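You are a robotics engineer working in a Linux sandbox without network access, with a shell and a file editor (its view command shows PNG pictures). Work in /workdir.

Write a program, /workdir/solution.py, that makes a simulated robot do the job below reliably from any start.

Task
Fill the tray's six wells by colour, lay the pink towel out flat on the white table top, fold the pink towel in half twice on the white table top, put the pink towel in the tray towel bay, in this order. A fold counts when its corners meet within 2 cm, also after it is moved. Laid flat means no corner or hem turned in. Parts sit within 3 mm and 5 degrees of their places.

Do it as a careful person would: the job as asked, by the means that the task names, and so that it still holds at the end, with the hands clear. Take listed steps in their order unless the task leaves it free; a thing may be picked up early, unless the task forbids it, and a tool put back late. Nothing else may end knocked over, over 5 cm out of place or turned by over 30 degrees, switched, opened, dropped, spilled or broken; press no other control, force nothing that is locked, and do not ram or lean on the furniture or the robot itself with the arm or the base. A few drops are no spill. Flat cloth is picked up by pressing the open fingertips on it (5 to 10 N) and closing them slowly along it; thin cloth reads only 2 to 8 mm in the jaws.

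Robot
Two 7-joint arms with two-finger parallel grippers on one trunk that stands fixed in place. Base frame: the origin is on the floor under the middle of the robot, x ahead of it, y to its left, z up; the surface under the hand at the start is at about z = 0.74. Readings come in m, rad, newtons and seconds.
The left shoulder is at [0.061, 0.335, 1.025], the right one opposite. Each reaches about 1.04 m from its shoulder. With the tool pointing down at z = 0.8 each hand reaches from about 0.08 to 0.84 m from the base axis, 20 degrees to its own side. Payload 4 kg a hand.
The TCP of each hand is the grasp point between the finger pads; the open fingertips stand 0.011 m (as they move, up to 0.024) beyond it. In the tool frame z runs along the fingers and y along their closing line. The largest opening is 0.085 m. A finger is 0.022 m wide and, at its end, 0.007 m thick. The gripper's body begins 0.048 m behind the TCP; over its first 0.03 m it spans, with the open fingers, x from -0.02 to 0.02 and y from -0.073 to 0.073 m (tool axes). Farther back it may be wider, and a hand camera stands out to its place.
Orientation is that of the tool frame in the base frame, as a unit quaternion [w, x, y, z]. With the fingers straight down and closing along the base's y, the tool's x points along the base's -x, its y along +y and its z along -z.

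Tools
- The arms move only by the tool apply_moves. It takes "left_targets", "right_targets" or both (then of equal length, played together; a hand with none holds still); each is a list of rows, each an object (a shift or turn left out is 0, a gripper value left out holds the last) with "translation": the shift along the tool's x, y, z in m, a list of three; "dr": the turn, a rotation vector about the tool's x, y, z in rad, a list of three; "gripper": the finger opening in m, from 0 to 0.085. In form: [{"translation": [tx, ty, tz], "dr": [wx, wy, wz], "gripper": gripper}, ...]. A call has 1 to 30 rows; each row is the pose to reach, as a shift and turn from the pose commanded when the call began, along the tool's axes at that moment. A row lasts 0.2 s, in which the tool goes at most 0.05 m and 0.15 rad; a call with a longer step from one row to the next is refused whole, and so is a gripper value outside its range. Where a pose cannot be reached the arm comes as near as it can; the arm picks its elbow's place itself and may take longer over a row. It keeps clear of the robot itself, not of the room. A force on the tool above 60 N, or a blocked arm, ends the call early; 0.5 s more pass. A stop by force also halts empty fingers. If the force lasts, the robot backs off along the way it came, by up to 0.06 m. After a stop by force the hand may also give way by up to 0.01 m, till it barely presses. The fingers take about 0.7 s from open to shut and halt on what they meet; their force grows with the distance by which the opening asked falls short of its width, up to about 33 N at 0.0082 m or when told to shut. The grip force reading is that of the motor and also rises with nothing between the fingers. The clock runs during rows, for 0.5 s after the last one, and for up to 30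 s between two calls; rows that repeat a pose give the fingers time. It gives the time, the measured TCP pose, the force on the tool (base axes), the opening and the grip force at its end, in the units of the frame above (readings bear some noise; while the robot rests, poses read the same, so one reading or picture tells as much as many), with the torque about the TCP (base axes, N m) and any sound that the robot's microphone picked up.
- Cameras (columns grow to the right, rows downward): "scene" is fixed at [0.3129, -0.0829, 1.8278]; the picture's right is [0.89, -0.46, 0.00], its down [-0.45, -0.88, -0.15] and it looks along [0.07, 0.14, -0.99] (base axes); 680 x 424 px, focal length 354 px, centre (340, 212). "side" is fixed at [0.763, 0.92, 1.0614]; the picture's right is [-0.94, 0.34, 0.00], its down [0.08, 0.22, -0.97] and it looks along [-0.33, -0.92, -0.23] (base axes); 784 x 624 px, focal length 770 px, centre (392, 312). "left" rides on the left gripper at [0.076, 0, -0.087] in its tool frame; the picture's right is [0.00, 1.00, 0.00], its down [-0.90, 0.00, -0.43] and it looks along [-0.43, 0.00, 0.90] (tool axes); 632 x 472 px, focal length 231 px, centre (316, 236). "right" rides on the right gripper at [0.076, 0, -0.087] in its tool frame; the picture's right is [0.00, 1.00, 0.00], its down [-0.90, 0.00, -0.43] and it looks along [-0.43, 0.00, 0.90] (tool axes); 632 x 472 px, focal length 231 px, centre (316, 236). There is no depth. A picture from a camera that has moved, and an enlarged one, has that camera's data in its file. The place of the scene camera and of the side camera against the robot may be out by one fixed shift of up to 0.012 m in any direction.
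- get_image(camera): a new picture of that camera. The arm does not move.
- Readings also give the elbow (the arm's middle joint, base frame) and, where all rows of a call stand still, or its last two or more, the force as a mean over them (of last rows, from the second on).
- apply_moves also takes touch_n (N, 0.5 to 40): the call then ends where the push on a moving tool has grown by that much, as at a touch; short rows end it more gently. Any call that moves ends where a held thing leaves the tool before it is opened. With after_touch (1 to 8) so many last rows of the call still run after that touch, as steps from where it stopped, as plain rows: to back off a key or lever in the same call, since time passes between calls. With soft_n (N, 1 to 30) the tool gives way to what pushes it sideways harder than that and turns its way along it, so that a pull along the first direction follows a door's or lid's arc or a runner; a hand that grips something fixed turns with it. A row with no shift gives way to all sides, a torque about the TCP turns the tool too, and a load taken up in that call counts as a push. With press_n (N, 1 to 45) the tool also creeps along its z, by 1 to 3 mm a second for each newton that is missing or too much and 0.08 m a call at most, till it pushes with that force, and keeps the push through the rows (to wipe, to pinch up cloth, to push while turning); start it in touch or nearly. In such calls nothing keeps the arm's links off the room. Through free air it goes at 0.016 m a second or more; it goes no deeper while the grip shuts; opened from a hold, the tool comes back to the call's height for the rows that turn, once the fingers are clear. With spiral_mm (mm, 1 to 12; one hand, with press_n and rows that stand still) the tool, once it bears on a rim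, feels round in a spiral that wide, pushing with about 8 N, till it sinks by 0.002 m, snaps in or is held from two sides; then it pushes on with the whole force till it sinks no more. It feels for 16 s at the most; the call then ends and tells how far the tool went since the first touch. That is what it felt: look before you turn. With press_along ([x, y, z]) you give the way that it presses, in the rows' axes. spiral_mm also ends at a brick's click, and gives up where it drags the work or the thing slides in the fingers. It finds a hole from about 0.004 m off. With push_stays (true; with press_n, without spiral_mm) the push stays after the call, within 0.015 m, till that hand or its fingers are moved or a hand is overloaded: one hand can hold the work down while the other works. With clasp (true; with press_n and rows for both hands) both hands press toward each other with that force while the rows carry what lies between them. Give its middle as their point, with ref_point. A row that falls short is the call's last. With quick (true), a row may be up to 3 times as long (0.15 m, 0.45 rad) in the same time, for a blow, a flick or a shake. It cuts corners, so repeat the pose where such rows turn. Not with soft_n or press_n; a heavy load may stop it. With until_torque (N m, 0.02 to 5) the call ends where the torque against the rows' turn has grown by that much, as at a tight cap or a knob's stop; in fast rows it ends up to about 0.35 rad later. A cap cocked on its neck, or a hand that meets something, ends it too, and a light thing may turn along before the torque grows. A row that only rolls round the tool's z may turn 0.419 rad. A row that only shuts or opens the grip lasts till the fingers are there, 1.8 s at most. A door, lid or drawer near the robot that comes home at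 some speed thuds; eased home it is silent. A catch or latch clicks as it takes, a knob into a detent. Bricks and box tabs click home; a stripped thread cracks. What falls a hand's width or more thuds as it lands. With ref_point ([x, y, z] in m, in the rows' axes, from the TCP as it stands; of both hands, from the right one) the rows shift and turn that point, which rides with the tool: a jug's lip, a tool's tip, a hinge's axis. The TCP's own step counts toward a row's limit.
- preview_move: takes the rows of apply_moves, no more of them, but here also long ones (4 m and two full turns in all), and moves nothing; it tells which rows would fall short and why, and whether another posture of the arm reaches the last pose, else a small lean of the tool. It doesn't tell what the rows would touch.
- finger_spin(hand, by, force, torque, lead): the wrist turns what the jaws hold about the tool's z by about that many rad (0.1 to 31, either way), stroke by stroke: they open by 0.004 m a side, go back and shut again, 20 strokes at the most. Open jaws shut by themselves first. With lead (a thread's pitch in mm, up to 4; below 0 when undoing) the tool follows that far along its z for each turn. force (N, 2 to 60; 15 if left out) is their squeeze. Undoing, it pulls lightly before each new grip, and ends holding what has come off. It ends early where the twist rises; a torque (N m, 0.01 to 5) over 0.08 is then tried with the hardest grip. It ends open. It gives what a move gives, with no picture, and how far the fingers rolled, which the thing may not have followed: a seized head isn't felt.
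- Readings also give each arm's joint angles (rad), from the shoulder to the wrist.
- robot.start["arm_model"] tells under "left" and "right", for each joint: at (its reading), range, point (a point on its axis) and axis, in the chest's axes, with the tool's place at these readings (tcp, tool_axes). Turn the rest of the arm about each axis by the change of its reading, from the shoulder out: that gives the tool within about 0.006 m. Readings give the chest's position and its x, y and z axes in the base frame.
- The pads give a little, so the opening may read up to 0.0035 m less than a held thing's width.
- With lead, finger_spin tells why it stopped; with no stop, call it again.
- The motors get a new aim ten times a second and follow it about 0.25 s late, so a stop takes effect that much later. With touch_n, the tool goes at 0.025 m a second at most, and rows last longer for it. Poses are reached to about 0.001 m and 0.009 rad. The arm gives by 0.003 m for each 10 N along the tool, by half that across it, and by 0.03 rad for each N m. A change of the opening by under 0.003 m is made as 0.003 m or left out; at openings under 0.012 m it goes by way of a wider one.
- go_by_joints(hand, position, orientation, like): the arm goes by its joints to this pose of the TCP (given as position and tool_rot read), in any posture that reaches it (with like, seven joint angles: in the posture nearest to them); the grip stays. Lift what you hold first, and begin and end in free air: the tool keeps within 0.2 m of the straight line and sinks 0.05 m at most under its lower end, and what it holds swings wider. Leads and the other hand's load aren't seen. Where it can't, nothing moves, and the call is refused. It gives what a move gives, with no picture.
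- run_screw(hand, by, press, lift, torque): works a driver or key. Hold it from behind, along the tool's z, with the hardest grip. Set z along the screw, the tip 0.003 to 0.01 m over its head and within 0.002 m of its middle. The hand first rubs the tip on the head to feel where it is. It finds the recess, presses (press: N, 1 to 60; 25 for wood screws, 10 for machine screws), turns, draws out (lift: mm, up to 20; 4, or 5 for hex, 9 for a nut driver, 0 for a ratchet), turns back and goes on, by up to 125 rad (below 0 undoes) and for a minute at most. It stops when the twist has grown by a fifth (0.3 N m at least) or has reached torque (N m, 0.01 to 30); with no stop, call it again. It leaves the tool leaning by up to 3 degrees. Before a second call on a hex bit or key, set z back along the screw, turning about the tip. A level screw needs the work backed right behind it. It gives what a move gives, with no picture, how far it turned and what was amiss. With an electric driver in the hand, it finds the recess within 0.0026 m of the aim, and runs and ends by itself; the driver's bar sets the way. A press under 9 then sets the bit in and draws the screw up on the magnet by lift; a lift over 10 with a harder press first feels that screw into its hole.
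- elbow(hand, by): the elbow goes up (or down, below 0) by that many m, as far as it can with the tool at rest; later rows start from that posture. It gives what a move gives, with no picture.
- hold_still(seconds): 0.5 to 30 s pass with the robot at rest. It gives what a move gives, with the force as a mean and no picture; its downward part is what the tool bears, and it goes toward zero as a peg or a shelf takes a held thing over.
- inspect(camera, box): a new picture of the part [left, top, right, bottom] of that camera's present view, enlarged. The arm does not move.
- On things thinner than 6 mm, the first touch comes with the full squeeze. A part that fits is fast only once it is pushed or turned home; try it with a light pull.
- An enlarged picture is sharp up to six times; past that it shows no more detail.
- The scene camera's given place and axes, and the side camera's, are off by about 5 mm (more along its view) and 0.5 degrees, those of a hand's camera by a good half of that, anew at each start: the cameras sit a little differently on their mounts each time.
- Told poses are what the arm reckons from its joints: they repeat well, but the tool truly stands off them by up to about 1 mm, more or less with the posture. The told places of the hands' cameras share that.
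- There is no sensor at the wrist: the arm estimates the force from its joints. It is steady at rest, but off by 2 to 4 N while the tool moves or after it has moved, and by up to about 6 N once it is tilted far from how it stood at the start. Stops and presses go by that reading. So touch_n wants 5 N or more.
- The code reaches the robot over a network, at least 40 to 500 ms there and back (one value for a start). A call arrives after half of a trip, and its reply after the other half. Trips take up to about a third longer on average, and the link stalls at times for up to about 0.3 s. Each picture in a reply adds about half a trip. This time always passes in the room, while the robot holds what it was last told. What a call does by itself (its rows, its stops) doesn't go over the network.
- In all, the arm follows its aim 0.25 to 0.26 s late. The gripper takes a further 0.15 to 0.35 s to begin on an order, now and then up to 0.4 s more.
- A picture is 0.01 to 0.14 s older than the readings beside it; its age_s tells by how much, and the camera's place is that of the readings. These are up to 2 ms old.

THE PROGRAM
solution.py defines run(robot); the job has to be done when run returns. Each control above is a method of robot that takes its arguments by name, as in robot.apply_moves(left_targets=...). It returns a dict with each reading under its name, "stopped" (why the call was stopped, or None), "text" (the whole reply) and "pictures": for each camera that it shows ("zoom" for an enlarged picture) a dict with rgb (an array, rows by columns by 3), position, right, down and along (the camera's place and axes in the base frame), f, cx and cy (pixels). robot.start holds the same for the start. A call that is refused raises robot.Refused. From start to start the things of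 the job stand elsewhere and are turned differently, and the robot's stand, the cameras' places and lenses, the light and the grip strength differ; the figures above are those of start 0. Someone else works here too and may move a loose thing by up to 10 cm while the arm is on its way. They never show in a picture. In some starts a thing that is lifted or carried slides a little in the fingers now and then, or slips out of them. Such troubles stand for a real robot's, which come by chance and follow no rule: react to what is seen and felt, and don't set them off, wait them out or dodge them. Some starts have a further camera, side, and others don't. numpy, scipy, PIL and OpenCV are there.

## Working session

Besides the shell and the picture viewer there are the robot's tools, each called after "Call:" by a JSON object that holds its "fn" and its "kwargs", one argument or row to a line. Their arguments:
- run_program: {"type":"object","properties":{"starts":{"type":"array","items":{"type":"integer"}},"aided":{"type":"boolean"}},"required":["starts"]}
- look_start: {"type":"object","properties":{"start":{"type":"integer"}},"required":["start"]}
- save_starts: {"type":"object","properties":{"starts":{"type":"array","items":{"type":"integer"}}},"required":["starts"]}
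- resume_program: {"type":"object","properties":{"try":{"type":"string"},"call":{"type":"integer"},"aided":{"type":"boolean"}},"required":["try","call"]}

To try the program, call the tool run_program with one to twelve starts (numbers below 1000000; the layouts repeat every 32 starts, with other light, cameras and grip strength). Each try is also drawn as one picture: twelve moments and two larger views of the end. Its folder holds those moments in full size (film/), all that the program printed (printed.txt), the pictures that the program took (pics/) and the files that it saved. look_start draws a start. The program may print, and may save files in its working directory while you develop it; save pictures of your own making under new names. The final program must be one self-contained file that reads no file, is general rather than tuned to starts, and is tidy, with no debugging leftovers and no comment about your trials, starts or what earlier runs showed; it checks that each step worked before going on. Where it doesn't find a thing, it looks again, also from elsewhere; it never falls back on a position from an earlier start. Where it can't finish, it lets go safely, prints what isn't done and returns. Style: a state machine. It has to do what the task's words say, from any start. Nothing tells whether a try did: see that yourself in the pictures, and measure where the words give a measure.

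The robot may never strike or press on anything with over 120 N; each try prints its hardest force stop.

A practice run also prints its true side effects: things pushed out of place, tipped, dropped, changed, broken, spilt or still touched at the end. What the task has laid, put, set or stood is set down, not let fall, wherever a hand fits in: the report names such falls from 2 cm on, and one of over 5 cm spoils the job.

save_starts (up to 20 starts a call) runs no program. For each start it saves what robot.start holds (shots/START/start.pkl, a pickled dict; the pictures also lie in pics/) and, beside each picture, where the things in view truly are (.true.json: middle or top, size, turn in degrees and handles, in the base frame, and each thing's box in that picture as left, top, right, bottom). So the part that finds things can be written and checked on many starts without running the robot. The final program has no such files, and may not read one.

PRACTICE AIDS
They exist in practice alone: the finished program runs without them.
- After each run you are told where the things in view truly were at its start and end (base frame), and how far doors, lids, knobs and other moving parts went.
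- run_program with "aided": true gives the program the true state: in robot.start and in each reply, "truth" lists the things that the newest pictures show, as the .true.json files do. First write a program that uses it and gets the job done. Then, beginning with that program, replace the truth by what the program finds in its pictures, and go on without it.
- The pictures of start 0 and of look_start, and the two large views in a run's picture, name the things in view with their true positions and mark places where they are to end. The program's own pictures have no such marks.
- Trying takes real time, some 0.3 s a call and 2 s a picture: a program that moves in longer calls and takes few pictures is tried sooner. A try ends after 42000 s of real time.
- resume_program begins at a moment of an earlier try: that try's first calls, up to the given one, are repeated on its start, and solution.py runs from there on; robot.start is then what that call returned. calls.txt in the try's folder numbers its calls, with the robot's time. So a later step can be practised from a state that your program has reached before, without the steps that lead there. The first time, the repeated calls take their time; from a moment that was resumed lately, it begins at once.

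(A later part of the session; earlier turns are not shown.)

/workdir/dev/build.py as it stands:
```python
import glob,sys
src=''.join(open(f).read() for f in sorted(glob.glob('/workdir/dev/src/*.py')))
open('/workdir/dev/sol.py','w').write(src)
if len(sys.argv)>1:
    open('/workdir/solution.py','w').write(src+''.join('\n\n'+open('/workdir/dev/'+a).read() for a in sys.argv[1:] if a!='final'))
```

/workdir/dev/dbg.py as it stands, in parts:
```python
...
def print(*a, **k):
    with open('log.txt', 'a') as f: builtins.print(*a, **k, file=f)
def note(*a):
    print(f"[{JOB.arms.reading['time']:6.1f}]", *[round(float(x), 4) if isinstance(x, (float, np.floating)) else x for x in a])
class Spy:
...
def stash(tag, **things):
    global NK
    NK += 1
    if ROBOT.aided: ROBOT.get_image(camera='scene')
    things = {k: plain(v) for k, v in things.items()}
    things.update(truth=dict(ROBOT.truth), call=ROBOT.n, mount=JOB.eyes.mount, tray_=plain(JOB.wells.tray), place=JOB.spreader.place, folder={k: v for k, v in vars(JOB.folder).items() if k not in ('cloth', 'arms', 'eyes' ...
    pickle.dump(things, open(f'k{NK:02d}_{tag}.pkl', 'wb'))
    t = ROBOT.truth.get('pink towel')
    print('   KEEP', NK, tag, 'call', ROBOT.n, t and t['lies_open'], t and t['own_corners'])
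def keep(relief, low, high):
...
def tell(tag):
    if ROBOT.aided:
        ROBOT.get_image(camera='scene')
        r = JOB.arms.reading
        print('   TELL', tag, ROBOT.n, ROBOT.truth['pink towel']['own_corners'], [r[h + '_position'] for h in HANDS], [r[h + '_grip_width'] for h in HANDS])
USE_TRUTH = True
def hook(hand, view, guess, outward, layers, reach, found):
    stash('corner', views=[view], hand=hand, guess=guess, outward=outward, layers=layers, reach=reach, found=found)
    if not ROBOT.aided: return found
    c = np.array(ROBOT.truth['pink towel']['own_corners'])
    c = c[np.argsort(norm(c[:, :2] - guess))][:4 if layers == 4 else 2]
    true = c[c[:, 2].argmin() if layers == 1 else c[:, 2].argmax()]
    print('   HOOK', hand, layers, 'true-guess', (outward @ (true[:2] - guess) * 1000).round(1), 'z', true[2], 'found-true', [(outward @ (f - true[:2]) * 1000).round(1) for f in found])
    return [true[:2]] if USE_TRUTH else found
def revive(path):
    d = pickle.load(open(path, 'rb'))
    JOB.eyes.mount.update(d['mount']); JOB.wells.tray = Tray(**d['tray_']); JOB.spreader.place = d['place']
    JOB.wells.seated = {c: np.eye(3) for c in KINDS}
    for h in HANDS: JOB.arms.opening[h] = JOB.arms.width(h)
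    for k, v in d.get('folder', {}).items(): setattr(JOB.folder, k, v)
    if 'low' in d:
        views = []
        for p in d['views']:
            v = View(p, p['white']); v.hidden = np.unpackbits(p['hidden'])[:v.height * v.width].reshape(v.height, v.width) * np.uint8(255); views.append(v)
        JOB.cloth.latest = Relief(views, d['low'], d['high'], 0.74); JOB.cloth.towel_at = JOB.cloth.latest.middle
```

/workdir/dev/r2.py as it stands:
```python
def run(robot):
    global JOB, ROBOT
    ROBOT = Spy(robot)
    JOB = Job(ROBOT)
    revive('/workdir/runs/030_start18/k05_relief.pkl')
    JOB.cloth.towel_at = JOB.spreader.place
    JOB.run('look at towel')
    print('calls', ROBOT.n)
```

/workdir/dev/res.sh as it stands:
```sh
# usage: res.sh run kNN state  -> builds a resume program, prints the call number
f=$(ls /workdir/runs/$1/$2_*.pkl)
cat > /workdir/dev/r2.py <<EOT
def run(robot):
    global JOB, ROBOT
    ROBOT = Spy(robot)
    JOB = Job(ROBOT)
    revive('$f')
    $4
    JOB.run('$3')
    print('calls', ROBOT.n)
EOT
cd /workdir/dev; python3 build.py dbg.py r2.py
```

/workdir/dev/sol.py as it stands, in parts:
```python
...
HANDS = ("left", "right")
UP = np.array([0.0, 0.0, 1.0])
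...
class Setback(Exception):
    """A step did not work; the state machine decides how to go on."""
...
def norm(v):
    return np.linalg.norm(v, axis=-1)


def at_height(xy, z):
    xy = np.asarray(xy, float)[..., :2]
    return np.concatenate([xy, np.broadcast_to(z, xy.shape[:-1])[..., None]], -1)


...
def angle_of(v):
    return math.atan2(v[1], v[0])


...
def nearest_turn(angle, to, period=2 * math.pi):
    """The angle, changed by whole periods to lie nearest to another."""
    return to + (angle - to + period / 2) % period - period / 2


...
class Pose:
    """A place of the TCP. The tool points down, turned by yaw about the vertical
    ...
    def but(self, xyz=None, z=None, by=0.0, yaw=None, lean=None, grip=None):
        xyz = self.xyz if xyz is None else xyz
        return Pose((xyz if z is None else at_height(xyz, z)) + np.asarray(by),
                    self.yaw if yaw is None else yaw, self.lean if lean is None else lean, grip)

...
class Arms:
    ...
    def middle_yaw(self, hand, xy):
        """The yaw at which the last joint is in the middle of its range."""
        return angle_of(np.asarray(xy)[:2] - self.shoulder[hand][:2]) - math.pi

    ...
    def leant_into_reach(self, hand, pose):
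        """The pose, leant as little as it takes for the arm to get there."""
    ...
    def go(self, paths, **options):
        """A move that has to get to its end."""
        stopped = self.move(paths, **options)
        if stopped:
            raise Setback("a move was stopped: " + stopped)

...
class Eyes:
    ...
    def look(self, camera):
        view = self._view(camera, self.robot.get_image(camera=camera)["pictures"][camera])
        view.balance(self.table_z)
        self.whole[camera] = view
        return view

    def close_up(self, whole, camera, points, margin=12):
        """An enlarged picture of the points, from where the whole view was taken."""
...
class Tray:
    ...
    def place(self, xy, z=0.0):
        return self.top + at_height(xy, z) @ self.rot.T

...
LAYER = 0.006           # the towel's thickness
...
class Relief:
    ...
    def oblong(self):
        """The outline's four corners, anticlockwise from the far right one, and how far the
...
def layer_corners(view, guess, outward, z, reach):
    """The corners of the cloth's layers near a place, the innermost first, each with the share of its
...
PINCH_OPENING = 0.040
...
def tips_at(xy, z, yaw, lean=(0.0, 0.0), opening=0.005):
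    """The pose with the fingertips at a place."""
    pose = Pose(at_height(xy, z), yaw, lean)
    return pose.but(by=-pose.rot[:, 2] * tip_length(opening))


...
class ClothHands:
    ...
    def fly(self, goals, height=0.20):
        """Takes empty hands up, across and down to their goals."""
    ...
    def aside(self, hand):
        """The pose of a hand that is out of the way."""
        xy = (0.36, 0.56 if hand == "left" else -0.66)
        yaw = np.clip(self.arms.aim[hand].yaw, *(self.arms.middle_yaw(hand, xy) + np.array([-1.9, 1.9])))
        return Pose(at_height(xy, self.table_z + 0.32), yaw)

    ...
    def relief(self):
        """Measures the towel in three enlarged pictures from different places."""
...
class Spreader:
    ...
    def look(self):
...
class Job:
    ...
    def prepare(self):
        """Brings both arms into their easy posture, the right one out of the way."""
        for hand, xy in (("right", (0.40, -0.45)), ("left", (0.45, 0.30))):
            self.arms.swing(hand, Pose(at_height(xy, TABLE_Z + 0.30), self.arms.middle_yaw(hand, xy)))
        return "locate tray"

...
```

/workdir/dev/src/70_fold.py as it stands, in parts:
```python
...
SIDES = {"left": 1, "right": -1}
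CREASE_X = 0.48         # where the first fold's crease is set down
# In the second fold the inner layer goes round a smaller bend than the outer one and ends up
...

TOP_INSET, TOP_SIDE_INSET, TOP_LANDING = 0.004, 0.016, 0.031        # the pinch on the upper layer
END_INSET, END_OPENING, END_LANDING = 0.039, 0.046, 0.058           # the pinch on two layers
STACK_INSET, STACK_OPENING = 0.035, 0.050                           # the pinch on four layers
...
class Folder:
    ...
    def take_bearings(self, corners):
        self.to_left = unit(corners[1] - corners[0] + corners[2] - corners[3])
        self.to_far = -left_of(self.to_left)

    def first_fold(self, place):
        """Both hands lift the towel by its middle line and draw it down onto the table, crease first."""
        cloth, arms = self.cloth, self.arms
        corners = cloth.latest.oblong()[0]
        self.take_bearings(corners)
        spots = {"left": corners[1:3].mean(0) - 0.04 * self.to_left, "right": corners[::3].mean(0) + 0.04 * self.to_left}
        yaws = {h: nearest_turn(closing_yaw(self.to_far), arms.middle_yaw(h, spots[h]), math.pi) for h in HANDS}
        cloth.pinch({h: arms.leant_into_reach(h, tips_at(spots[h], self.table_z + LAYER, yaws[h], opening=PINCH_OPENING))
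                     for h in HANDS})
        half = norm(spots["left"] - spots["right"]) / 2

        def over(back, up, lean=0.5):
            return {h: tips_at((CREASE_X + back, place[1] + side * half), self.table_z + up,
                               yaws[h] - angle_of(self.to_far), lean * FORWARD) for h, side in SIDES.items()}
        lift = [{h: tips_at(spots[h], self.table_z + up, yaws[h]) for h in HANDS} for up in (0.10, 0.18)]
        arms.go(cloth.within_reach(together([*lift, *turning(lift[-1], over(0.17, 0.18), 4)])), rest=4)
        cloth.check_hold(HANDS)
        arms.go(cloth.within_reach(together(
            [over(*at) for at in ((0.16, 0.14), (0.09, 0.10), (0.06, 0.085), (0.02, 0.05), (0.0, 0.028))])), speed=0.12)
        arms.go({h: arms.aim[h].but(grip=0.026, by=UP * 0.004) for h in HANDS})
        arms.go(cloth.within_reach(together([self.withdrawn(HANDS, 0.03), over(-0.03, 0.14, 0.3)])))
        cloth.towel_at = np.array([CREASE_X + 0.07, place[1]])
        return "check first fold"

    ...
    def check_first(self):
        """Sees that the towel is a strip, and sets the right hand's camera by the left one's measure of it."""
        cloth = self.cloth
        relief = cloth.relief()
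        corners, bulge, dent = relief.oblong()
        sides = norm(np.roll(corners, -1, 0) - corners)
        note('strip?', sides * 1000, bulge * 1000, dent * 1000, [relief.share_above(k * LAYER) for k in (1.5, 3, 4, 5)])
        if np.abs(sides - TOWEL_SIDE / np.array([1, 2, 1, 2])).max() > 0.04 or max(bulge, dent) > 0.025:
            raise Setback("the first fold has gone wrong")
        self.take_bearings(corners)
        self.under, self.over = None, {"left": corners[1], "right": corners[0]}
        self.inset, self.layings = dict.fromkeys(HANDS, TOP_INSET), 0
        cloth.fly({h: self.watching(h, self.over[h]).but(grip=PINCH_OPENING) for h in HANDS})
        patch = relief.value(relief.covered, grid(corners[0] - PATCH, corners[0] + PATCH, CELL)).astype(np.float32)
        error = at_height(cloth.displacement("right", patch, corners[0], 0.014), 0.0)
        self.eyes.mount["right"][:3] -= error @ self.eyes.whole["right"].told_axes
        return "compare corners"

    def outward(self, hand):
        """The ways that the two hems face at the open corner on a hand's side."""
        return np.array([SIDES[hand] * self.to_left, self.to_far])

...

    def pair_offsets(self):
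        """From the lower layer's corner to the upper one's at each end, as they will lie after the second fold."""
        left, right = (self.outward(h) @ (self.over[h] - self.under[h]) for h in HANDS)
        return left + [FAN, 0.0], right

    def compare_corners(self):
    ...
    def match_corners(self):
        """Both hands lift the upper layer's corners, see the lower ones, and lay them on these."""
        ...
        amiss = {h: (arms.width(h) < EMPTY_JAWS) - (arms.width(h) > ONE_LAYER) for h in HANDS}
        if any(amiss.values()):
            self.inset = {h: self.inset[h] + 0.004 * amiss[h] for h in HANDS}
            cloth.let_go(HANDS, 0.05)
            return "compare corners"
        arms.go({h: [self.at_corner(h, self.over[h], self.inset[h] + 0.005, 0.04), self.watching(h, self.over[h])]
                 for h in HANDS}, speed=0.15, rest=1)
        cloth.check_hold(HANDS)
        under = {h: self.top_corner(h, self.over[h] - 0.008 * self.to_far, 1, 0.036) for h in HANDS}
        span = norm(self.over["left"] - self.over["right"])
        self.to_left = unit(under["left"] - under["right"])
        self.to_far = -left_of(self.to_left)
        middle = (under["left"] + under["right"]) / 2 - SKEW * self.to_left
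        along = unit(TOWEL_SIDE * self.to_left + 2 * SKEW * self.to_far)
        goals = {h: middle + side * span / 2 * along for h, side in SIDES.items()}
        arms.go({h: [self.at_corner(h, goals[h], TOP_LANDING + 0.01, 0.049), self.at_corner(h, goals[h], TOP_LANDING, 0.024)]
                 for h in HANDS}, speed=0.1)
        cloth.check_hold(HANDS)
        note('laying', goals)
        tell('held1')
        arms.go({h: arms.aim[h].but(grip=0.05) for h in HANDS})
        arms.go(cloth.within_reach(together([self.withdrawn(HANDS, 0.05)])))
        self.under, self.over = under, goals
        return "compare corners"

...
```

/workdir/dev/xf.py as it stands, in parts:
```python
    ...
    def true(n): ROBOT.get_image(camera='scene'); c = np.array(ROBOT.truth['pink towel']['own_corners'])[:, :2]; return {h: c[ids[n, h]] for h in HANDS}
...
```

```bash
cd /workdir/runs/049_start18; grep KEEP log.txt | head -4 | cut -c1-200; sed -n '245,262p' calls.txt | cut -c1-120; cd ../../dev; python3 - <<'EOF'
s=open('src/70_fold.py').read()
a=s.index('        cloth.fly({h: self.watching(h, self.over[h]).but(grip=PINCH_OPENING) for h in HANDS})\n        patch'); b=s.index('    def outward')
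s=s[:a]+'''        if not self.eyes.mount["right"].any():
            self.set_right_camera(corners[1])
        return "compare corners"

    def set_right_camera(self, corner):
        """Both cameras look at the left corner from the same place; the right one is set to agree with the left."""
        cloth, seen = self.cloth, {}
        for hand, other in (HANDS, HANDS[::-1]):
            cloth.fly({other: cloth.aside(other)})
            cloth.fly({hand: self.at_corner("left", corner, 0.034, 0.082, hand=hand).but(grip=PINCH_OPENING)})
            seen[hand] = self.top_corner("left", corner, 2, hand=hand)
        error = at_height(seen["right"] - seen["left"], 0.0)
        note('right camera', error * 1000)
        if norm(error) < 0.01:
            self.eyes.mount["right"][:3] -= error @ self.eyes.whole["right"].told_axes

'''+s[b:]
s=s.replace('''"""Sees that the towel is a strip, and sets the right hand's camera by the left one's measure of it."""''','"""Sees that the towel is a strip."""')
a=s.index('    def outward'); b=s.index('    def pair_offsets')
s=s[:a]+'''    def outward(self, end):
        """The ways that the two hems face at the open corner of an end."""
        return np.array([SIDES[end] * self.to_left, self.to_far])

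    def at_corner(self, end, corner, inset, up, opening=0.005, hand=None):
        """The pose with the fingertips inside an open corner and the camera outside it."""
        hand, outward = hand or end, self.outward(end)
        yaw = nearest_turn(angle_of(-outward[0]), self.arms.middle_yaw(hand, corner))
        return self.arms.leant_into_reach(hand, tips_at(
            corner - [TOP_SIDE_INSET, inset] @ outward, self.table_z + up, yaw, opening=opening))

    def watching(self, end, corner):
        return self.at_corner(end, corner, 0.034, 0.082)

    def top_corner(self, end, guess, layers, reach=0.03, hand=None):
        """The corner of the uppermost layer near a place."""
        hand, z = hand or end, self.table_z + layers * LAYER
        view = self.eyes.close_up(self.eyes.look(hand), hand, at_height(guess + np.outer([-reach - 0.015, reach], [1, 1]), z))
        found = [xy for xy, share in layer_corners(view, guess, self.outward(end), z, reach) if share > 0.75]
        found = hook(end, view, guess, self.outward(end), layers, reach, found)
        if not found:
            raise Setback("a corner of the towel is not where it should be")
        return found[0]

'''+s[b:]
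s=s.replace('''        arms.go({h: [self.at_corner(h, goals[h], TOP_LANDING + 0.01, 0.049), self.at_corner(h, goals[h], TOP_LANDING, 0.024)]
                 for h in HANDS}, speed=0.1)
''','''        arms.go({h: [self.at_corner(h, goals[h], *at) for at in PEEL] for h in HANDS}, speed=0.15)
        arms.go({h: [self.at_corner(h, goals[h], *at) for at in LAY] for h in HANDS}, speed=0.1)
''')
s=s.replace('''TOP_INSET, TOP_SIDE_INSET, TOP_LANDING = 0.004, 0.016, 0.031        # the pinch on the upper layer
''','''TOP_INSET, TOP_SIDE_INSET = 0.004, 0.016                            # the pinch on the upper layer
PEEL = ((0.10, 0.115), (0.15, 0.12), (0.18, 0.10))
LAY = ((0.15, 0.122), (0.11, 0.118), (0.075, 0.098), (0.047, 0.064), (0.031, 0.024))
''')
s=s.replace("        self.take_bearings(corners)\n        spots","        self.take_bearings(corners)\n        ident(corners)\n        spots")
s=s.replace("return self.at_corner(end, corner, 0.034, 0.082)","return self.at_corner(end, corner, 0.045, 0.082)").replace('corner, 0.034, 0.082, hand','corner, 0.045, 0.082, hand')
s=s.replace("self.over[h] - 0.008 * self.to_far, 1, 0.036)","self.over[h] + 0.005 * self.to_far, 1)")
open('src/70_fold.py','w').write(s)
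s=open('dbg.py').read()
a=s.index("    c = np.array(ROBOT.truth['pink towel']['own_corners'])"); b=s.index("    print('   HOOK'")
s=s[:a]+"    true = TC()['Bl' if layers == 4 else 'BT'[layers - 1] + hand[0]]\n"+s[b:]
s=s.replace("def hook(",'''IDS = {}
def ident(corners):
    if ROBOT.aided:
        c = np.array(ROBOT.truth['pink towel']['own_corners'])
        IDS.update(zip(('Tr', 'Tl', 'Bl', 'Br'), norm(c[None, :, :2] - corners[:, None]).argmin(1).tolist()))
def TC():
    return {k: np.array(ROBOT.truth['pink towel']['own_corners'][i]) for k, i in IDS.items()}
def hook(''')
s=s.replace("call=ROBOT.n,","call=ROBOT.n, ids=dict(IDS),").replace("    JOB.wells.seated =","    IDS.update(d.get('ids', {}))\n    JOB.wells.seated =")
s=s.replace("""ROBOT.truth['pink towel']['own_corners'], [r[h + '_position'] for h in HANDS], [r[h + '_grip_width'] for h in HANDS])""","""' '.join(f'{k} {v[0]*1000:.0f} {v[1]*1000:.0f} {v[2]*1000-740:.0f}' for k, v in TC().items()), '|', *[f"{r[h + '_position'][0]*1000:.0f} {r[h + '_position'][1]*1000:.0f} w{r[h + '_grip_width']*1000:.1f}" for h in HANDS])""")
s=s.replace("t and t['lies_open'], t and t['own_corners'])","t and t['lies_open'])")
open('dbg.py','w').write(s)
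EOF
cat > e40.py <<'EOF'
def run(robot):
    global JOB, ROBOT, SKEW, LAY, PEEL
    import glob
    ROBOT = Spy(robot)
    JOB = Job(ROBOT)
    revive(glob.glob('/workdir/runs/049_start18/k01*')[0])
    f = JOB.folder
    ROBOT.get_image(camera='scene')
    JOB.cloth.relief(); ident(JOB.cloth.latest.oblong()[0])
    f.first_fold(JOB.spreader.place); f.check_first()
    def cmp():
        f.layings = 0; f.compare_corners()
    cmp()
    for sk in (0.0075, 0.0075, 0.0, 0.0075, 0.012, 0.0075):
        SKEW = sk
        note('SKEW', sk)
        f.match_corners(); cmp()
EOF
sed -i 's/^CREASE_X = 0.48 /CREASE_X = 0.43 /' src/70_fold.py; python3 build.py dbg.py e40.py
```

```text
   KEEP 1 relief call 12 1.0 [[0.649, -0.237, 0.749], [0.339, -0.253, 0.747], [0.331, 0.064, 0.743], [0.644, 0.074, 0.746]]
   KEEP 2 relief call 33 0.5 [[0.619, -0.239, 0.755], [0.609, -0.238, 0.743], [0.609, 0.074, 0.747], [0.615, 0.077, 0.755]]
   KEEP 3 corner call 40 0.5 [[0.619, -0.239, 0.755], [0.609, -0.238, 0.743], [0.609, 0.074, 0.747], [0.615, 0.077, 0.755]]
   KEEP 4 corner call 43 0.5 [[0.619, -0.239, 0.755], [0.609, -0.238, 0.743], [0.609, 0.074, 0.747], [0.615, 0.077, 0.755]]
245 328.3 s inspect
246 329.9 s apply_moves
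247 330.0 s get_image
248 330.1 s inspect
249 331.5 s apply_moves
250 331.6 s get_image
251 331.8 s inspect
252 332.3 s get_image
253 338.0 s apply_moves
254 338.3 s get_image
255 338.4 s inspect
256 340.5 s apply_moves
257 340.6 s get_image
258 340.7 s inspect
259 340.9 s get_image
260 341.1 s get_image
261 341.2 s inspect
262 341.4 s get_image
```

Call:
{"fn": "resume_program", "kwargs": {
  "try": "030_start18",
  "call": 219,
  "aided": true
}}

```text
start 18: the program ran to its end; ended at 487 s after 199 calls; force stops 0; side effects: none; picture: runs/050_start18/film.png
truly, at the start (base frame, m): green mask cup middle [0.57, 0.319, 0.763], turned -73.0 degrees; orange scrub pot middle [0.599, 0.221, 0.765], turned -73.0 degrees; blue toner flask middle [0.617, 0.027, 0.783], turned -94.0 degrees; black charcoal tub middle [0.512, 0.017, 0.766], turned 38.0 degrees; red balm stick middle [0.565, 0.097, 0.771], turned 84.0 degrees; purple face roller middle [0.81, 0.39, 0.796], turned 39.0 degrees; pink towel middle [0.79, 0.198, 0.759], its own corners [[0.803, 0.211, 0.743], [0.9, 0.153, 0.748], [0.688, 0.125, 0.743], [0.773, 0.325, 0.744]], 36% lying open; white table top top [0.608, -0.256, 0.74], turned 90.0 degrees; tray towel bay top [0.39, 0.225, 0.745], turned 90.0 degrees; roller holder middle [0.648, 0.393, 0.753], turned -90.0 degrees; facial tray middle [0.39, 0.269, 0.752], turned -90.0 degrees
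truly, at the end (base frame, m): green mask cup middle [0.463, 0.373, 0.768], turned -74.0 degrees; orange scrub pot middle [0.402, 0.392, 0.77], turned -44.0 degrees; blue toner flask middle [0.36, 0.35, 0.788], turned -93.0 degrees; black charcoal tub middle [0.305, 0.366, 0.771], turned 68.0 degrees; red balm stick middle [0.341, 0.398, 0.776], turned 144.0 degrees; purple face roller middle [0.411, 0.344, 0.801], turned 0.0 degrees; pink towel middle [0.571, -0.081, 0.747], its own corners [[0.636, -0.244, 0.752], [0.637, -0.238, 0.743], [0.654, 0.072, 0.747], [0.66, 0.066, 0.748]], 51% lying open; white table top top [0.608, -0.256, 0.74], turned 90.0 degrees; tray towel bay top [0.39, 0.224, 0.745], turned 90.0 degrees; facial tray middle [0.39, 0.268, 0.752], turned -90.0 degrees; roller holder middle [0.648, 0.393, 0.753], turned -90.0 degrees
```

```bash
cd /workdir/runs; d=$(ls -d [0-9]*_start* | sort | tail -1); cut -c1-200 $d/log.txt | grep -v 'KEEP\|pinched {' | head -150
```

```text
[ 330.8] strip? [318.3559 155.0715 318.7849 157.0735] 7.9436 6.0533 [np.float64(0.9999572521694524), np.float64(0.09735818407215834), np.float64(0.01618005386226649), np.float64(0.0)]
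   HOOK left 2 true-guess [-0.4  1.5] z 0.755 found-true [array([-0.8,  0.1])]
   HOOK left 2 true-guess [-0.4  1.5] z 0.755 found-true [array([ 0.4, -1.9])]
[ 348.4] right camera [0. 0. 0.]
   HOOK left 2 true-guess [-0.4  1.5] z 0.755 found-true [array([-0.4,  0.5])]
   HOOK right 2 true-guess [-2.   0.3] z 0.754 found-true [array([ 2.4, -0.3])]
[ 356.8] SKEW 0.0075
   TELL pinched1 58 Tr 563 -232 15 Tl 564 67 23 Bl 574 69 3 Br 567 -240 1 | 564 55 w3.6 563 -226 w2.7
   HOOK left 1 true-guess [-3.  3.] z 0.751 found-true [array([0.2, 1.4])]
   HOOK right 1 true-guess [-2. -4.] z 0.743 found-true [array([ 4. , -1.6])]
[ 374.2] laying {'left': array([0.5835, 0.0645]), 'right': array([ 0.5591, -0.2505])}
   TELL held1 68 Tr 528 -240 33 Tl 553 61 42 Bl 576 70 11 Br 567 -241 3 | 552 49 w2.7 528 -234 w2.7
   HOOK left 2 true-guess [-2.5 -0.4] z 0.755 found-true [array([-0.3,  1.2]), array([11.3, -7.2])]
   HOOK right 2 true-guess [-0.7  4.9] z 0.753 found-true [array([ 3.1, -0.9])]
[ 379.7] pairs [[ 9.2058  7.2285]
 [ 9.083  -2.7384]]
[ 379.7] SKEW 0.0075
   TELL pinched1 82 Tr 561 -248 18 Tl 580 54 23 Bl 594 66 5 Br 580 -241 3 | 580 44 w3.2 562 -234 w3.2
   HOOK left 1 true-guess [7.2 1.8] z 0.751 found-true [array([0., 1.])]
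   HOOK right 1 true-guess [-9.5 11.7] z 0.743 found-true [array([ 3.9, -0.9])]
[ 395.0] laying {'left': array([0.5974, 0.0623]), 'right': array([ 0.5732, -0.2493])}
   TELL held1 92 Tr 543 -247 36 Tl 566 58 40 Bl 590 69 11 Br 581 -241 3 | 566 47 w2.7 543 -233 w2.7
   HOOK left 2 true-guess [ 0.5 -6.4] z 0.755 found-true []
   HOOK right 2 true-guess [ 0.8 -3.2] z 0.754 found-true [array([2.4, 0.4])]
[ 400.7] pairs [[ 11.0315   1.1737]
 [  9.3154 -10.7342]]
[ 400.7] SKEW 0.0
   TELL pinched1 107 Tr 567 -249 18 Tl 589 59 7 Bl 611 59 8 Br 593 -241 3 | 588 44 w3.6 567 -233 w3.2
   HOOK left 1 true-guess [ 7.5 11.8] z 0.75 found-true [array([-0.3,  1.8])]
   HOOK right 1 true-guess [-11.7  17.7] z 0.743 found-true [array([ 4.1, -1.7])]
[ 417.3] laying {'left': array([0.6081, 0.0722]), 'right': array([ 0.5929, -0.2412])}
   TELL held1 117 Tr 562 -239 36 Tl 578 73 24 Bl 608 70 10 Br 593 -239 3 | 577 58 w3.2 563 -223 w2.7
   HOOK left 2 true-guess [ 1.8 -1.2] z 0.752 found-true [array([-0.6,  2.4])]
   HOOK right 2 true-guess [-4.1 -2.1] z 0.755 found-true [array([2.9, 0.1]), array([ 7.7, -0.7])]
[ 422.6] pairs [[20.9468 -1.1928]
 [-1.9007 -2.0946]]
[ 422.6] SKEW 0.0075
   TELL pinched1 132 Tr 589 -232 10 Tl 606 72 6 Bl 622 69 6 Br 602 -243 3 | 603 56 w3.2 589 -220 w4.0
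   HOOK left 1 true-guess [-2.3  9.1] z 0.75 found-true [array([0.7, 2.1])]
   HOOK right 1 true-guess [ 1.2 12.1] z 0.743 found-true [array([ 4. , -2.1])]
[ 439.2] laying {'left': array([0.6282, 0.0636]), 'right': array([ 0.6002, -0.2466])}
   TELL held1 142 Tr 570 -241 28 Tl 599 65 23 Bl 621 71 10 Br 608 -239 3 | 597 49 w3.2 570 -229 w3.2
   HOOK left 2 true-guess [5.4 0.6] z 0.75 found-true [array([0.6, 0.6])]
   HOOK right 2 true-guess [-1.6  0.8] z 0.753 found-true [array([3.2, 0. ])]
[ 444.6] pairs [[15.3369  8.0768]
 [ 6.288  -6.7425]]
[ 444.6] SKEW 0.012
   TELL pinched1 156 Tr 598 -243 19 Tl 627 65 3 Bl 640 66 2 Br 621 -239 3 | 625 52 w3.6 598 -229 w2.7
   HOOK left 1 true-guess [3.5 5.9] z 0.75 found-true [array([-0.7,  0.9])]
   HOOK right 1 true-guess [-7.8 14.7] z 0.743 found-true [array([ 4.2, -1.9])]
[ 460.0] laying {'left': array([0.6515, 0.0611]), 'right': array([ 0.608 , -0.2511])}
   TELL held1 166 Tr 578 -248 37 Tl 622 59 20 Bl 639 72 10 Br 621 -238 3 | 620 46 w3.2 579 -234 w2.7
   HOOK left 2 true-guess [-1.3 -2.4] z 0.744 found-true [array([ 2.1, -0.4]), array([ 13.7, -10.8])]
   HOOK right 2 true-guess [-0. -1.] z 0.754 found-true [array([-7.6,  9.8]), array([ 2.8, -0.2])]
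[ 465.4] pairs [[  5.5731   9.7172]
 [ 13.8321 -13.1785]]
[ 465.4] SKEW 0.0075
   TELL pinched1 180 Tr 603 -241 19 Tl 648 54 3 Bl 655 67 1 Br 633 -239 3 | 645 43 w3.6 604 -235 w3.6
   HOOK left 1 true-guess [11.2 -1.7] z 0.75 found-true [array([-0. ,  1.3])]
   HOOK right 1 true-guess [-15.9  25.1] z 0.743 found-true [array([ 4.3, -2.7])]
[ 480.6] laying {'left': array([0.6603, 0.0657]), 'right': array([ 0.6299, -0.2467])}
   TELL held1 190 Tr 600 -235 36 Tl 631 63 20 Bl 653 71 10 Br 637 -238 3 | 629 52 w3.2 600 -229 w2.7
   HOOK left 2 true-guess [ 0.3 -0.3] z 0.748 found-true [array([1.3, 0.7])]
   HOOK right 2 true-guess [-3.   5.9] z 0.752 found-true [array([ 3. , -0.7])]
[ 486.4] pairs [[12.3464  7.2349]
 [ 7.089  -1.6571]]
```

```bash
cd /workdir/dev; python3 - <<'EOF'
s=open('dbg.py').read()
s=s.replace("    return [true[:2]] if USE_TRUTH else found","    if USE_TRUTH and (not found or norm(found[0] - true[:2]) > 0.007):\n        print('   VISION MISS'); return [true[:2]]\n    return found")
open('dbg.py','w').write(s)
EOF
grep KEEP ../runs/050_start18/log.txt | sed -n '9,12p'; bash res.sh 050_start18 k10 'compare corners' 'JOB.eyes.mount["right"][:3] = [0.001, 0.003, 0]'
```

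```text
   KEEP 9 corner call 74 0.52
   KEEP 10 corner call 77 0.52
   KEEP 11 corner call 86 0.51
   KEEP 12 corner call 89 0.51
```

```bash
cd /workdir/dev; bash res.sh 050_start18 k10 'compare corners' 'JOB.eyes.mount["right"][:3] = [-0.001, 0.003, 0.0014]'
```

```text
(no output)
```

Call:
{"fn": "resume_program", "kwargs": {
  "try": "050_start18",
  "call": 296,
  "aided": true
}}

```text
start 18: the program ran to its end; ended at 769 s after 247 calls; force stops 0; side effects: none; picture: runs/051_start18/film.png
truly, at the start (base frame, m): green mask cup middle [0.57, 0.319, 0.763], turned -73.0 degrees; orange scrub pot middle [0.599, 0.221, 0.765], turned -73.0 degrees; blue toner flask middle [0.617, 0.027, 0.783], turned -94.0 degrees; black charcoal tub middle [0.512, 0.017, 0.766], turned 38.0 degrees; red balm stick middle [0.565, 0.097, 0.771], turned 84.0 degrees; purple face roller middle [0.81, 0.39, 0.796], turned 39.0 degrees; pink towel middle [0.79, 0.198, 0.759], its own corners [[0.803, 0.211, 0.743], [0.9, 0.153, 0.748], [0.688, 0.125, 0.743], [0.773, 0.325, 0.744]], 36% lying open; white table top top [0.608, -0.256, 0.74], turned 90.0 degrees; tray towel bay top [0.39, 0.225, 0.745], turned 90.0 degrees; roller holder middle [0.648, 0.393, 0.753], turned -90.0 degrees; facial tray middle [0.39, 0.269, 0.752], turned -90.0 degrees
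truly, at the end (base frame, m): green mask cup middle [0.463, 0.373, 0.768], turned -74.0 degrees; orange scrub pot middle [0.402, 0.392, 0.77], turned -44.0 degrees; blue toner flask middle [0.36, 0.35, 0.788], turned -93.0 degrees; black charcoal tub middle [0.305, 0.366, 0.771], turned 68.0 degrees; red balm stick middle [0.341, 0.398, 0.776], turned 144.0 degrees; purple face roller middle [0.411, 0.344, 0.801], turned 0.0 degrees; pink towel middle [0.485, -0.059, 0.75], its own corners [[0.323, -0.191, 0.743], [0.514, -0.113, 0.743], [0.602, 0.11, 0.747], [0.409, -0.064, 0.742]], 51% lying open; white table top top [0.608, -0.256, 0.74], turned 90.0 degrees; tray towel bay top [0.39, 0.224, 0.745], turned 90.0 degrees; facial tray middle [0.39, 0.268, 0.752], turned -90.0 degrees
```

```bash
cd /workdir/runs; d=$(ls -d [0-9]*_start* | sort | tail -1); cut -c1-200 $d/log.txt | grep -v 'KEEP\|pinched {' | head -50
```

```text
[ 380.9] == compare corners None
   HOOK left 2 true-guess [-2.5 -0.4] z 0.755 found-true [array([-0.3,  1.2]), array([11.3, -7.2])]
   HOOK right 2 true-guess [-0.7  4.9] z 0.753 found-true [array([-0.1, -0.1])]
[ 382.9] pairs [[ 8.9534  8.4364]
 [ 8.9534 -2.8364]]
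[ 382.9] == second fold None
   TELL pinched2 16 Tr 575 -226 13 Tl 578 57 12 Bl 577 65 6 Br 578 -218 3 | 361 560 w40.0 529 31 w8.0
[ 399.7] displacement right [10. 23.] 0.008 0.9959
   TELL top2 20 Tr 575 -226 13 Tl 574 -50 98 Bl 570 -46 79 Br 578 -218 3 | 361 560 w40.0 523 -72 w7.6
[ 399.7] fold2 stack [ 0.5755 -0.2224] start [0.5283 0.0292] end [ 0.5282 -0.1621  0.775 ]
   TELL held2 22 Tr 575 -226 13 Tl 578 -142 46 Bl 579 -128 37 Br 578 -218 3 | 361 560 w40.0 528 -182 w7.2
   TELL open2 25 Tr 575 -226 12 Tl 593 -174 40 Bl 579 -135 35 Br 578 -218 3 | 361 560 w40.0 538 -212 w30.0
[ 412.0] == check second fold None
   HOOK right 4 true-guess [3.2 7.7] z 0.758 found-true [array([ 0.8, -0.9]), array([1.2, 3.1]), array([11.6,  3.9])]
[ 416.9] packet corners [[-4.5016  1.337 ]
 [ 4.5016 -1.337 ]
 [ 4.      6.8   ]
 [13.1073 15.3805]] 22.5232
[ 427.3] packet? [167.5291 158.2221 163.2134 154.4818] 15.2242 1.2993 [np.float64(0.9700329050454403), np.float64(0.19895800689439047), np.float64(0.022328423691632716), np.float64(0.0)]
check second fold: the second fold's corners do not meet
[ 427.3] == look at towel None
[ 436.3] relief [ 0.5041 -0.1605] area 0.0283 corners 0
[ 436.3] == spread by one None
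[ 436.3] one right [ 0.5719 -0.085   0.794 ] [ 0. -0.] False
[ 464.9] == look at towel None
[ 476.6] relief [ 0.4009 -0.0506] area 0.0259 corners 0
[ 476.6] == spread by one None
[ 476.6] one right [0.3453 0.0269 0.7882] [0. 0.] False
[ 504.8] == look at towel None
[ 515.8] relief [ 0.4072 -0.0469] area 0.0256 corners 0
[ 515.8] == spread by one None
[ 515.8] one right [ 0.4599 -0.126   0.8049] [-0.  0.] False
[ 546.0] == look at towel None
[ 555.1] relief [ 0.4335 -0.0781] area 0.0346 corners 0
[ 555.1] flat? [294.0548  83.4782 270.9909  47.9842] 59.1132 4.9984 [-0.9656  0.0123 -0.9969 -0.9537] 0.8855 0.0746
[ 555.1] == spread by one None
[ 555.1] one right [0.4755 0.0317 0.7686] [0. 0.] False
[ 582.0] == look at towel None
[ 592.1] relief [ 0.487  -0.0862] area 0.0466 corners 0
[ 592.1] flat? [371.5211  52.9996 311.0047 123.3119] 74.0856 1.2798 [-0.1478 -0.2273 -0.186  -0.9342] 0.7445 0.0939
[ 592.1] == spread by one None
[ 592.1] one right [ 0.605  -0.1497  0.7686] [ 0. -0.] False
   STOP 156 stopped in row 18 (right hand): the held thing left the tool; the commanded pose is now the measured one
spread by one: a move was stopped: stopped in row 18 (right hand): the held thing left the tool; the commanded pose is now the measured one
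[ 609.8] == put down None
[ 612.2] == look at towel None
[ 626.2] relief [ 0.6316 -0.0779] area 0.0262 corners 0
[ 626.2] == spread by one None
[ 626.2] one right [ 0.6604 -0.1746  0.7845] [0. 0.] False
[ 654.7] == look at towel None
```

```bash
cd /workdir/runs; cat > ../dev/sp.py <<'EOF'
import re,sys,glob
for f in sorted(sum([glob.glob(p+'/log.txt') for p in sys.argv[1:]],[])):
    out=[]
    for l in open(f):
        m=re.search(r'relief \[.*\] area ([\d.]+) corners (\d)',l)
        if m: out.append('%d/%s'%(float(m[1])*1000,m[2]))
        m=re.search(r'\] (one|two) .*(True|False)',l)
        if m: out.append(m[1][0].upper() if m[2]=='True' else m[1][0])
        m=re.search(r'pinched (\{.*\})',l)
        if m and out and out[-1] in 'oOtT': out[-1]+=','.join('%.0f'%(v*1000) for v in eval(m[1]).values())
        if '== first fold' in l: out.append('FOLD')
        if re.match(r'spread by',l): out.append('!')
    print(f.split('/')[0][4:],' '.join(out)[:420])
EOF
python3 ../dev/sp.py '033_*' '051_*' | cut -c1-260
```

```text
start0 37/0 o4 53/3 T3,3 99/3 T3,4 100/4 T4,3 98/4 T4,4 99/3 T4,4 99/4 FOLD 51/0 o12 50/0 o3 60/2 t4,6 84/3 T0,0 ! 87/3 T4,4 99/3 T4,3 99/4 FOLD 52/0 o3 52/2 t3,3 66/2 T4,0 ! 68/1 t4,4 100/4 T3,4 99/4 FOLD
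start1 38/0 o3 52/0 o3 42/1 O5 44/0 o3 45/1 O4 48/1 O4 29/0 o6 37/0 o3 46/1 t4,4 65/2 T4,4 100/3 T4,3 100/4 FOLD 99/4 FOLD 50/0 o8 47/1 O2 46/1 t4,3 92/2 T3,5 100/3 T4,4 99/3 T0,4 ! 98/4 T4,3
start10 37/1 O4 43/2 t3,3 52/3 T3,2 100/4 FOLD 51/0 o5 42/0 o5 35/2 T4,4 34/1 O4 39/0 o0 ! 39/0 o4 48/1 O4 46/0 o3
start11 37/1 O4 39/0 o4 43/1 t4,2 73/1 t4,4 64/2 O3 46/1 O4 48/2 t4,4 69/0 t4,4 92/2 t4,3 97/2 T2,4 100/4 FOLD 50/0 o8 38/0 o4 52/1 O4 35/1 O4 36/0 o4 45/1 t0,3 ! 47/2 t0,3 ! 48/2 t0,3 ! 49/2 t0,3 !
start2 37/0 o4 39/0 t0,3 ! 39/0 o0 ! 41/0 o3 37/0 o5 53/1 t3,4 76/3 T4,3 99/4 T3,4 99/3 T4,4 99/3 T4,4
start3 36/1 O2 51/1 t0,4 ! 53/1 t4,4 98/4 T3,2 100/4 FOLD 51/0 o3 49/1 O4 53/2 O3 67/1 t4,3 74/3 T4,3 96/4 T4,3 100/4 FOLD 52/1 O4 49/1 t4,4 60/2 t4,3 99/4 FOLD 50/0 o5 37/1 t7,4 95/2 t3,3 99/4 FOLD
start4 
start5 38/1 O4 57/1 t4,3 52/2 t0,4 ! 55/2 t0,3 ! 56/2 t3,4 93/3 T0,4 ! 94/3 T3,3 99/4 T4,4 98/3 T4,3 97/4 T4,3 100/3 T3,4 100/4 FOLD 49/1 t0,4 ! 48/1 t0,4 ! 48/1 t0,4 ! 48/1 t0,4 ! 48/1 t0,4 ! 47/1 t0,4 ! 48/1 t0,4 ! 48/1 t0,4 !
start6 37/1 O4 58/2 T2,3 90/3 T4,3 99/4 FOLD 52/1 t4,6 51/1 t8,4 95/2 T4,3 99/3 T4,3 99/4 FOLD 51/0 o5 46/1 t4,3 58/1 t4,4 93/1 t3,7 96/3 t3,4 100/4 FOLD 46/1 t3,3 81/3 T4,3 100/4 FOLD
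start7 28/0 o9 46/1 t3,4 98/2 T0,5 ! 98/4 FOLD 51/0 o11 38/2 O4 33/1 O3 42/0 o3 54/0 o3 44/0 o2 43/0 o6 39/0 o5 47/2 T4,6 99/3 T4,4 99/3 t5,4 100/3 t4,4 99/4 FOLD 53/1 O4 46/1 O4 51/1 t4,4
start8 38/1 O7 35/1 t3,3 70/1 t4,4 100/4 FOLD 50/0 o5 35/0 o3 35/0 o4 53/1 O4 47/1 t4,6 62/1 t3,4 100/4 FOLD 51/0 o5 54/2 O4 53/0 t3,4 74/3 T3,4 98/2 T3,4 100/4 FOLD 50/0 o12 39/0 t2,5 ! 33/1 O4
start9 
start18 28/0 o9 25/0 o8 25/0 o12 34/0 o3 46/0 o3 ! 26/0 o8 41/1 O4 42/1 O4 41/1 O4
```

```bash
cd /workdir/runs; grep -h -B1 "pinched.*: 0.0[,}]" 033_*/log.txt 049*/log.txt | grep -v '^--' | sed 's/array//g; s/  */ /g' | cut -c1-210 | awk 'NR%2==1{a=$0} NR%2==0{print a, $NF, $(NF-2)}' | awk '{k=substr($0,10,38)} !(k in s){s[k]=1; print}' | head -24; cat ../dev/off.py
```

```text
[ 497.9] two {'left': (([ 0.6449, -0.185 , 0.767 ]), -6.16, ([ 0.3617, -0.0777])), 'right': (([ 0.3639, -0.1962, 0.7682]), -3.11, ([0.1699, 0.0059]))} [-1. -0.] True 0.0} 0.0,
[ 685.6] two {'left': (([0.3604, 0.0906, 0.7686]), -3.12, ([0., 0.])), 'right': (([0.6424, 0.1084, 0.7684]), -3.15, ([0.0013, 0.12 ]))} [-1. -0.] True 0.0} 0.0043,
[ 571.1] == first fold purple 0.0023} 0.0,
[ 806.7] two {'left': (([0.3261, 0.1177, 0.7682]), -3.14, ([0.17 , 0.0005])), 'right': (([0.6104, 0.1167, 0.7682]), -3.16, ([ 0.17 , -0.0027]))} [-1. -0.] True 0.0042} 0.0,
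[ 462.1] one right [ 0.3499 -0.0529 0.7704] [0. 0.] False 0.0} pinched
[ 770.0] two {'left': (([ 0.5586, -0.2114, 0.7684]), -5.6, ([ 0.0755, -0.0933])), 'right': (([ 0.3955, -0.3242, 0.7682]), -5.54, ([0.1254, 0.1148]))} [-1. -0.] False 0.0031} 0.0,
[ 796.5] two {'left': (([ 0.5528, -0.2177, 0.7684]), -2.48, ([ 0.074 , -0.0945])), 'right': (([ 0.3631, -0.3465, 0.7686]), -2.65, ([-0., 0.]))} [-1. -0.] False 0.0031} 0.0,
[ 820.4] two {'left': (([ 0.5515, -0.2239, 0.7684]), -2.36, ([ 0.0843, -0.0854])), 'right': (([ 0.3591, -0.3517, 0.7686]), -2.77, ([-0., 0.]))} [-1. -0.] False 0.0029} 0.0,
[ 843.9] two {'left': (([ 0.5578, -0.2201, 0.7684]), -5.5, ([ 0.0849, -0.0849])), 'right': (([ 0.3602, -0.352 , 0.7686]), -2.77, ([-0., 0.]))} [-1. -0.] False 0.0029} 0.0,
[ 229.6] two {'left': (([0.5832, 0.0627, 0.7672]), -2.92, ([-0.3414, -0.077 ])), 'right': (([0.4644, 0.0344, 0.7658]), -2.89, ([0.4846, 0.1231]))} [1. 0.] False 0.0032} 0.0,
[ 254.5] one right [0.5717 0.0622 0.7707] [0. 0.] False 0.0} pinched
[ 222.7] two {'left': (([ 0.607 , -0.0875, 0.7686]), -5.23, ([-0., 0.])), 'right': (([ 0.4873, -0.2846, 0.7686]), -5.36, ([-0., 0.]))} [-1. -0.] False 0.0043} 0.0,
[ 277.8] two {'left': (([0.7131, 0.0048, 0.7684]), -5.38, ([ 0.094 , -0.0746])), 'right': (([ 0.5928, -0.2001, 0.7686]), -2.45, ([-0., 0.]))} [-1. -0.] False 0.0035} 0.0,
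[ 303.5] two {'left': (([ 0.7202, -0.0092, 0.7681]), -2.27, ([0.2014, 0.0524])), 'right': (([ 0.5979, -0.2018, 0.7686]), -2.38, ([-0., 0.]))} [-1. -0.] False 0.0032} 0.0,
[ 360.0] two {'left': (([ 0.6223, -0.1911, 0.7681]), -3.18, ([ 0.1657, -0.1258])), 'right': (([ 0.3381, -0.1826, 0.7686]), -3.22, ([0., 0.]))} [-1. -0.] True 0.0035} 0.0,
[ 593.1] two {'left': (([0.4649, 0.0843, 0.7686]), -4.78, ([0., 0.])), 'right': (([ 0.4672, -0.172 , 0.7686]), -1.57, ([0., 0.]))} [1. 0.] False 0.0038} 0.0,
[ 618.9] two {'left': (([0.4659, 0.0637, 0.7686]), -4.89, ([0., 0.])), 'right': (([ 0.4603, -0.1707, 0.7686]), -1.59, ([0., 0.]))} [1. 0.] False 0.0038} 0.0,
[ 643.3] two {'left': (([0.4646, 0.0725, 0.7686]), -4.8, ([0., 0.])), 'right': (([ 0.4552, -0.1707, 0.7686]), -1.57, ([0., 0.]))} [1. 0.] False 0.0038} 0.0,
[ 669.9] two {'left': (([0.4651, 0.0839, 0.7686]), -4.84, ([0., 0.])), 'right': (([ 0.4486, -0.1708, 0.7686]), -1.53, ([0., 0.]))} [1. 0.] False 0.0038} 0.0,
[ 696.4] two {'left': (([0.4619, 0.0706, 0.7686]), -4.93, ([0., 0.])), 'right': (([ 0.4397, -0.1662, 0.7686]), -1.62, ([0., 0.]))} [1. 0.] False 0.0038} 0.0,
[ 721.8] two {'left': (([0.4611, 0.0659, 0.7686]), -4.95, ([0., 0.])), 'right': (([ 0.4347, -0.166 , 0.7686]), -1.63, ([0., 0.]))} [1. 0.] False 0.0038} 0.0,
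[ 746.5] two {'left': (([0.4634, 0.075 , 0.7686]), -4.95, ([0., 0.])), 'right': (([ 0.4287, -0.1643, 0.7686]), -1.66, ([0., 0.]))} [1. 0.] False 0.0038} 0.0,
[ 770.8] two {'left': (([0.4635, 0.0746, 0.7686]), -4.99, ([0., 0.])), 'right': (([ 0.4248, -0.1625, 0.7686]), -1.69, ([0., 0.]))} [1. 0.] False 0.0038} 0.0,
[ 255.6] two {'left': (([ 0.6308, -0.004 , 0.7686]), -4.68, ([ 0., -0.])), 'right': (([ 0.6255, -0.2937, 0.7686]), -1.61, ([-0., 0.]))} [-1. -0.] True 0.0053} 0.0,
import pickle, glob, sys
import sol
from sol import *
sol.note = lambda *a: None
def view_of(p):
    v = View(p, p['white']); v.raw = p['rgb']; v.hidden = np.unpackbits(p['hidden'])[:v.height * v.width].reshape(v.height, v.width) * np.uint8(255); return v
def load(f):
    d = pickle.load(open(f, 'rb')); d['views'] = [view_of(p) for p in d['views']]; return d
def draw(d, r=None, size=420, label=''):
    r = r or Relief(d['views'], d['low'], d['high'], 0.74)
    places = grid(r.middle - 0.25, r.middle + 0.25, 0.5 / size)[:size, :size]
    v = d['views'][0]
    rgb = v.sample(v.rgb, v.project(at_height(places, 0.746)))[..., ::-1]
    rgb = np.clip(rgb * 190 / v.white[::-1], 0, 255).astype(np.uint8)
    col = cv2.applyColorMap(np.clip(r.value(r.height, places) / 0.045 * 255, 0, 255).astype(np.uint8), cv2.COLORMAP_TURBO)
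    col[~r.value(r.covered, places)] = 255
    rgb, col = (np.ascontiguousarray(x[::-1, ::-1]) for x in (rgb, col))
    def px(xy): q = (r.middle + 0.25 - np.asarray(xy)[:2]) * size / 0.5; return int(q[1]), int(q[0])
    for p in r.outline[r.is_hem]: cv2.circle(rgb, px(p), 1, (255, 0, 0), -1)
    for c in r.corners: cv2.circle(rgb, px(c.xy), 7, (0, 255, 255), 2)
    pairs = r.hem_pairs()
    if pairs: cv2.line(rgb, px(pairs[0][0].xy), px(pairs[0][1].xy), (0, 0, 0), 2)
    t = d['truth'].get('pink towel')
    if t:
        for k, c in enumerate(t['own_corners']):
            for im in (rgb, col): cv2.circle(im, px(c), 3, (0, 160, 0), -1)
        label += ' %d%%' % (100 * t['lies_open'])
    cv2.putText(rgb, label + (' FLAT' if r.lies_flat() else ''), (4, 14), 0, .5, (0, 0, 0), 1)
    return rgb, col
def sheet(rows, out='/workdir/dev/m1.png'):
    w = max(len(r) for r in rows); blank = np.full_like(rows[0][0], 255)
    cv2.imwrite(out, np.vstack([np.hstack(r + [blank] * (w - len(r))) for r in rows]))
if __name__ == '__main__':
    size = int(sys.argv[1]); both = sys.argv[2] == 'b'; rows = []
    for run in sys.argv[3:]:
        ims = [draw(load(f), size=size, label=run.split('start')[-1] + '/' + f.split('/')[-1][1:3]) for f in sorted(glob.glob(run + '/k*_relief.pkl'))[:9]]
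        if ims:
            rows.append([i[0] for i in ims])
            if both: rows.append([i[1] for i in ims])
    sheet(rows)
```

```bash
cd /workdir/dev; cat > e41.py <<'EOF'
def run(robot):
    global JOB, ROBOT
    ROBOT = Spy(robot)
    JOB = Job(ROBOT)
    JOB.prepare(); arms, cloth = JOB.arms, JOB.cloth
    for L, R in ((((0.4649, 0.0843), -4.78), ((0.4672, -0.172), -1.57)), (((0.5586, -0.2114), -5.6), ((0.3955, -0.3242), -5.54)), (((0.3604, 0.0906), -3.12), ((0.6, -0.2), -3.15)), (((0.6, 0.05), -1.57), ((0.6, -0.24), -4.7))):
        poses = {h: arms.leant_into_reach(h, Pose(at_height(p, 0.92), y)) for h, (p, y) in zip(HANDS, (L, R))}
        cloth.fly({h: p.but(by=UP * 0.06) for h, p in poses.items()}, 0.25)
        F = lambda: [np.round(arms.reading[h + '_force'], 1).tolist() for h in HANDS]
        a = F()
        arms.go(poses, speed=0.15); b = F()
        arms.go({h: arms.aim[h].but() for h in poses}, rest=2, press_n=7); c = F()
        arms.go({h: arms.aim[h].but(by=UP * 0.004) for h in poses}); d = F()
        note(L, 'hover', a, 'down', b, 'press', c, 'up', d)
EOF
python3 build.py dbg.py e41.py
```

```text
(no output)
```

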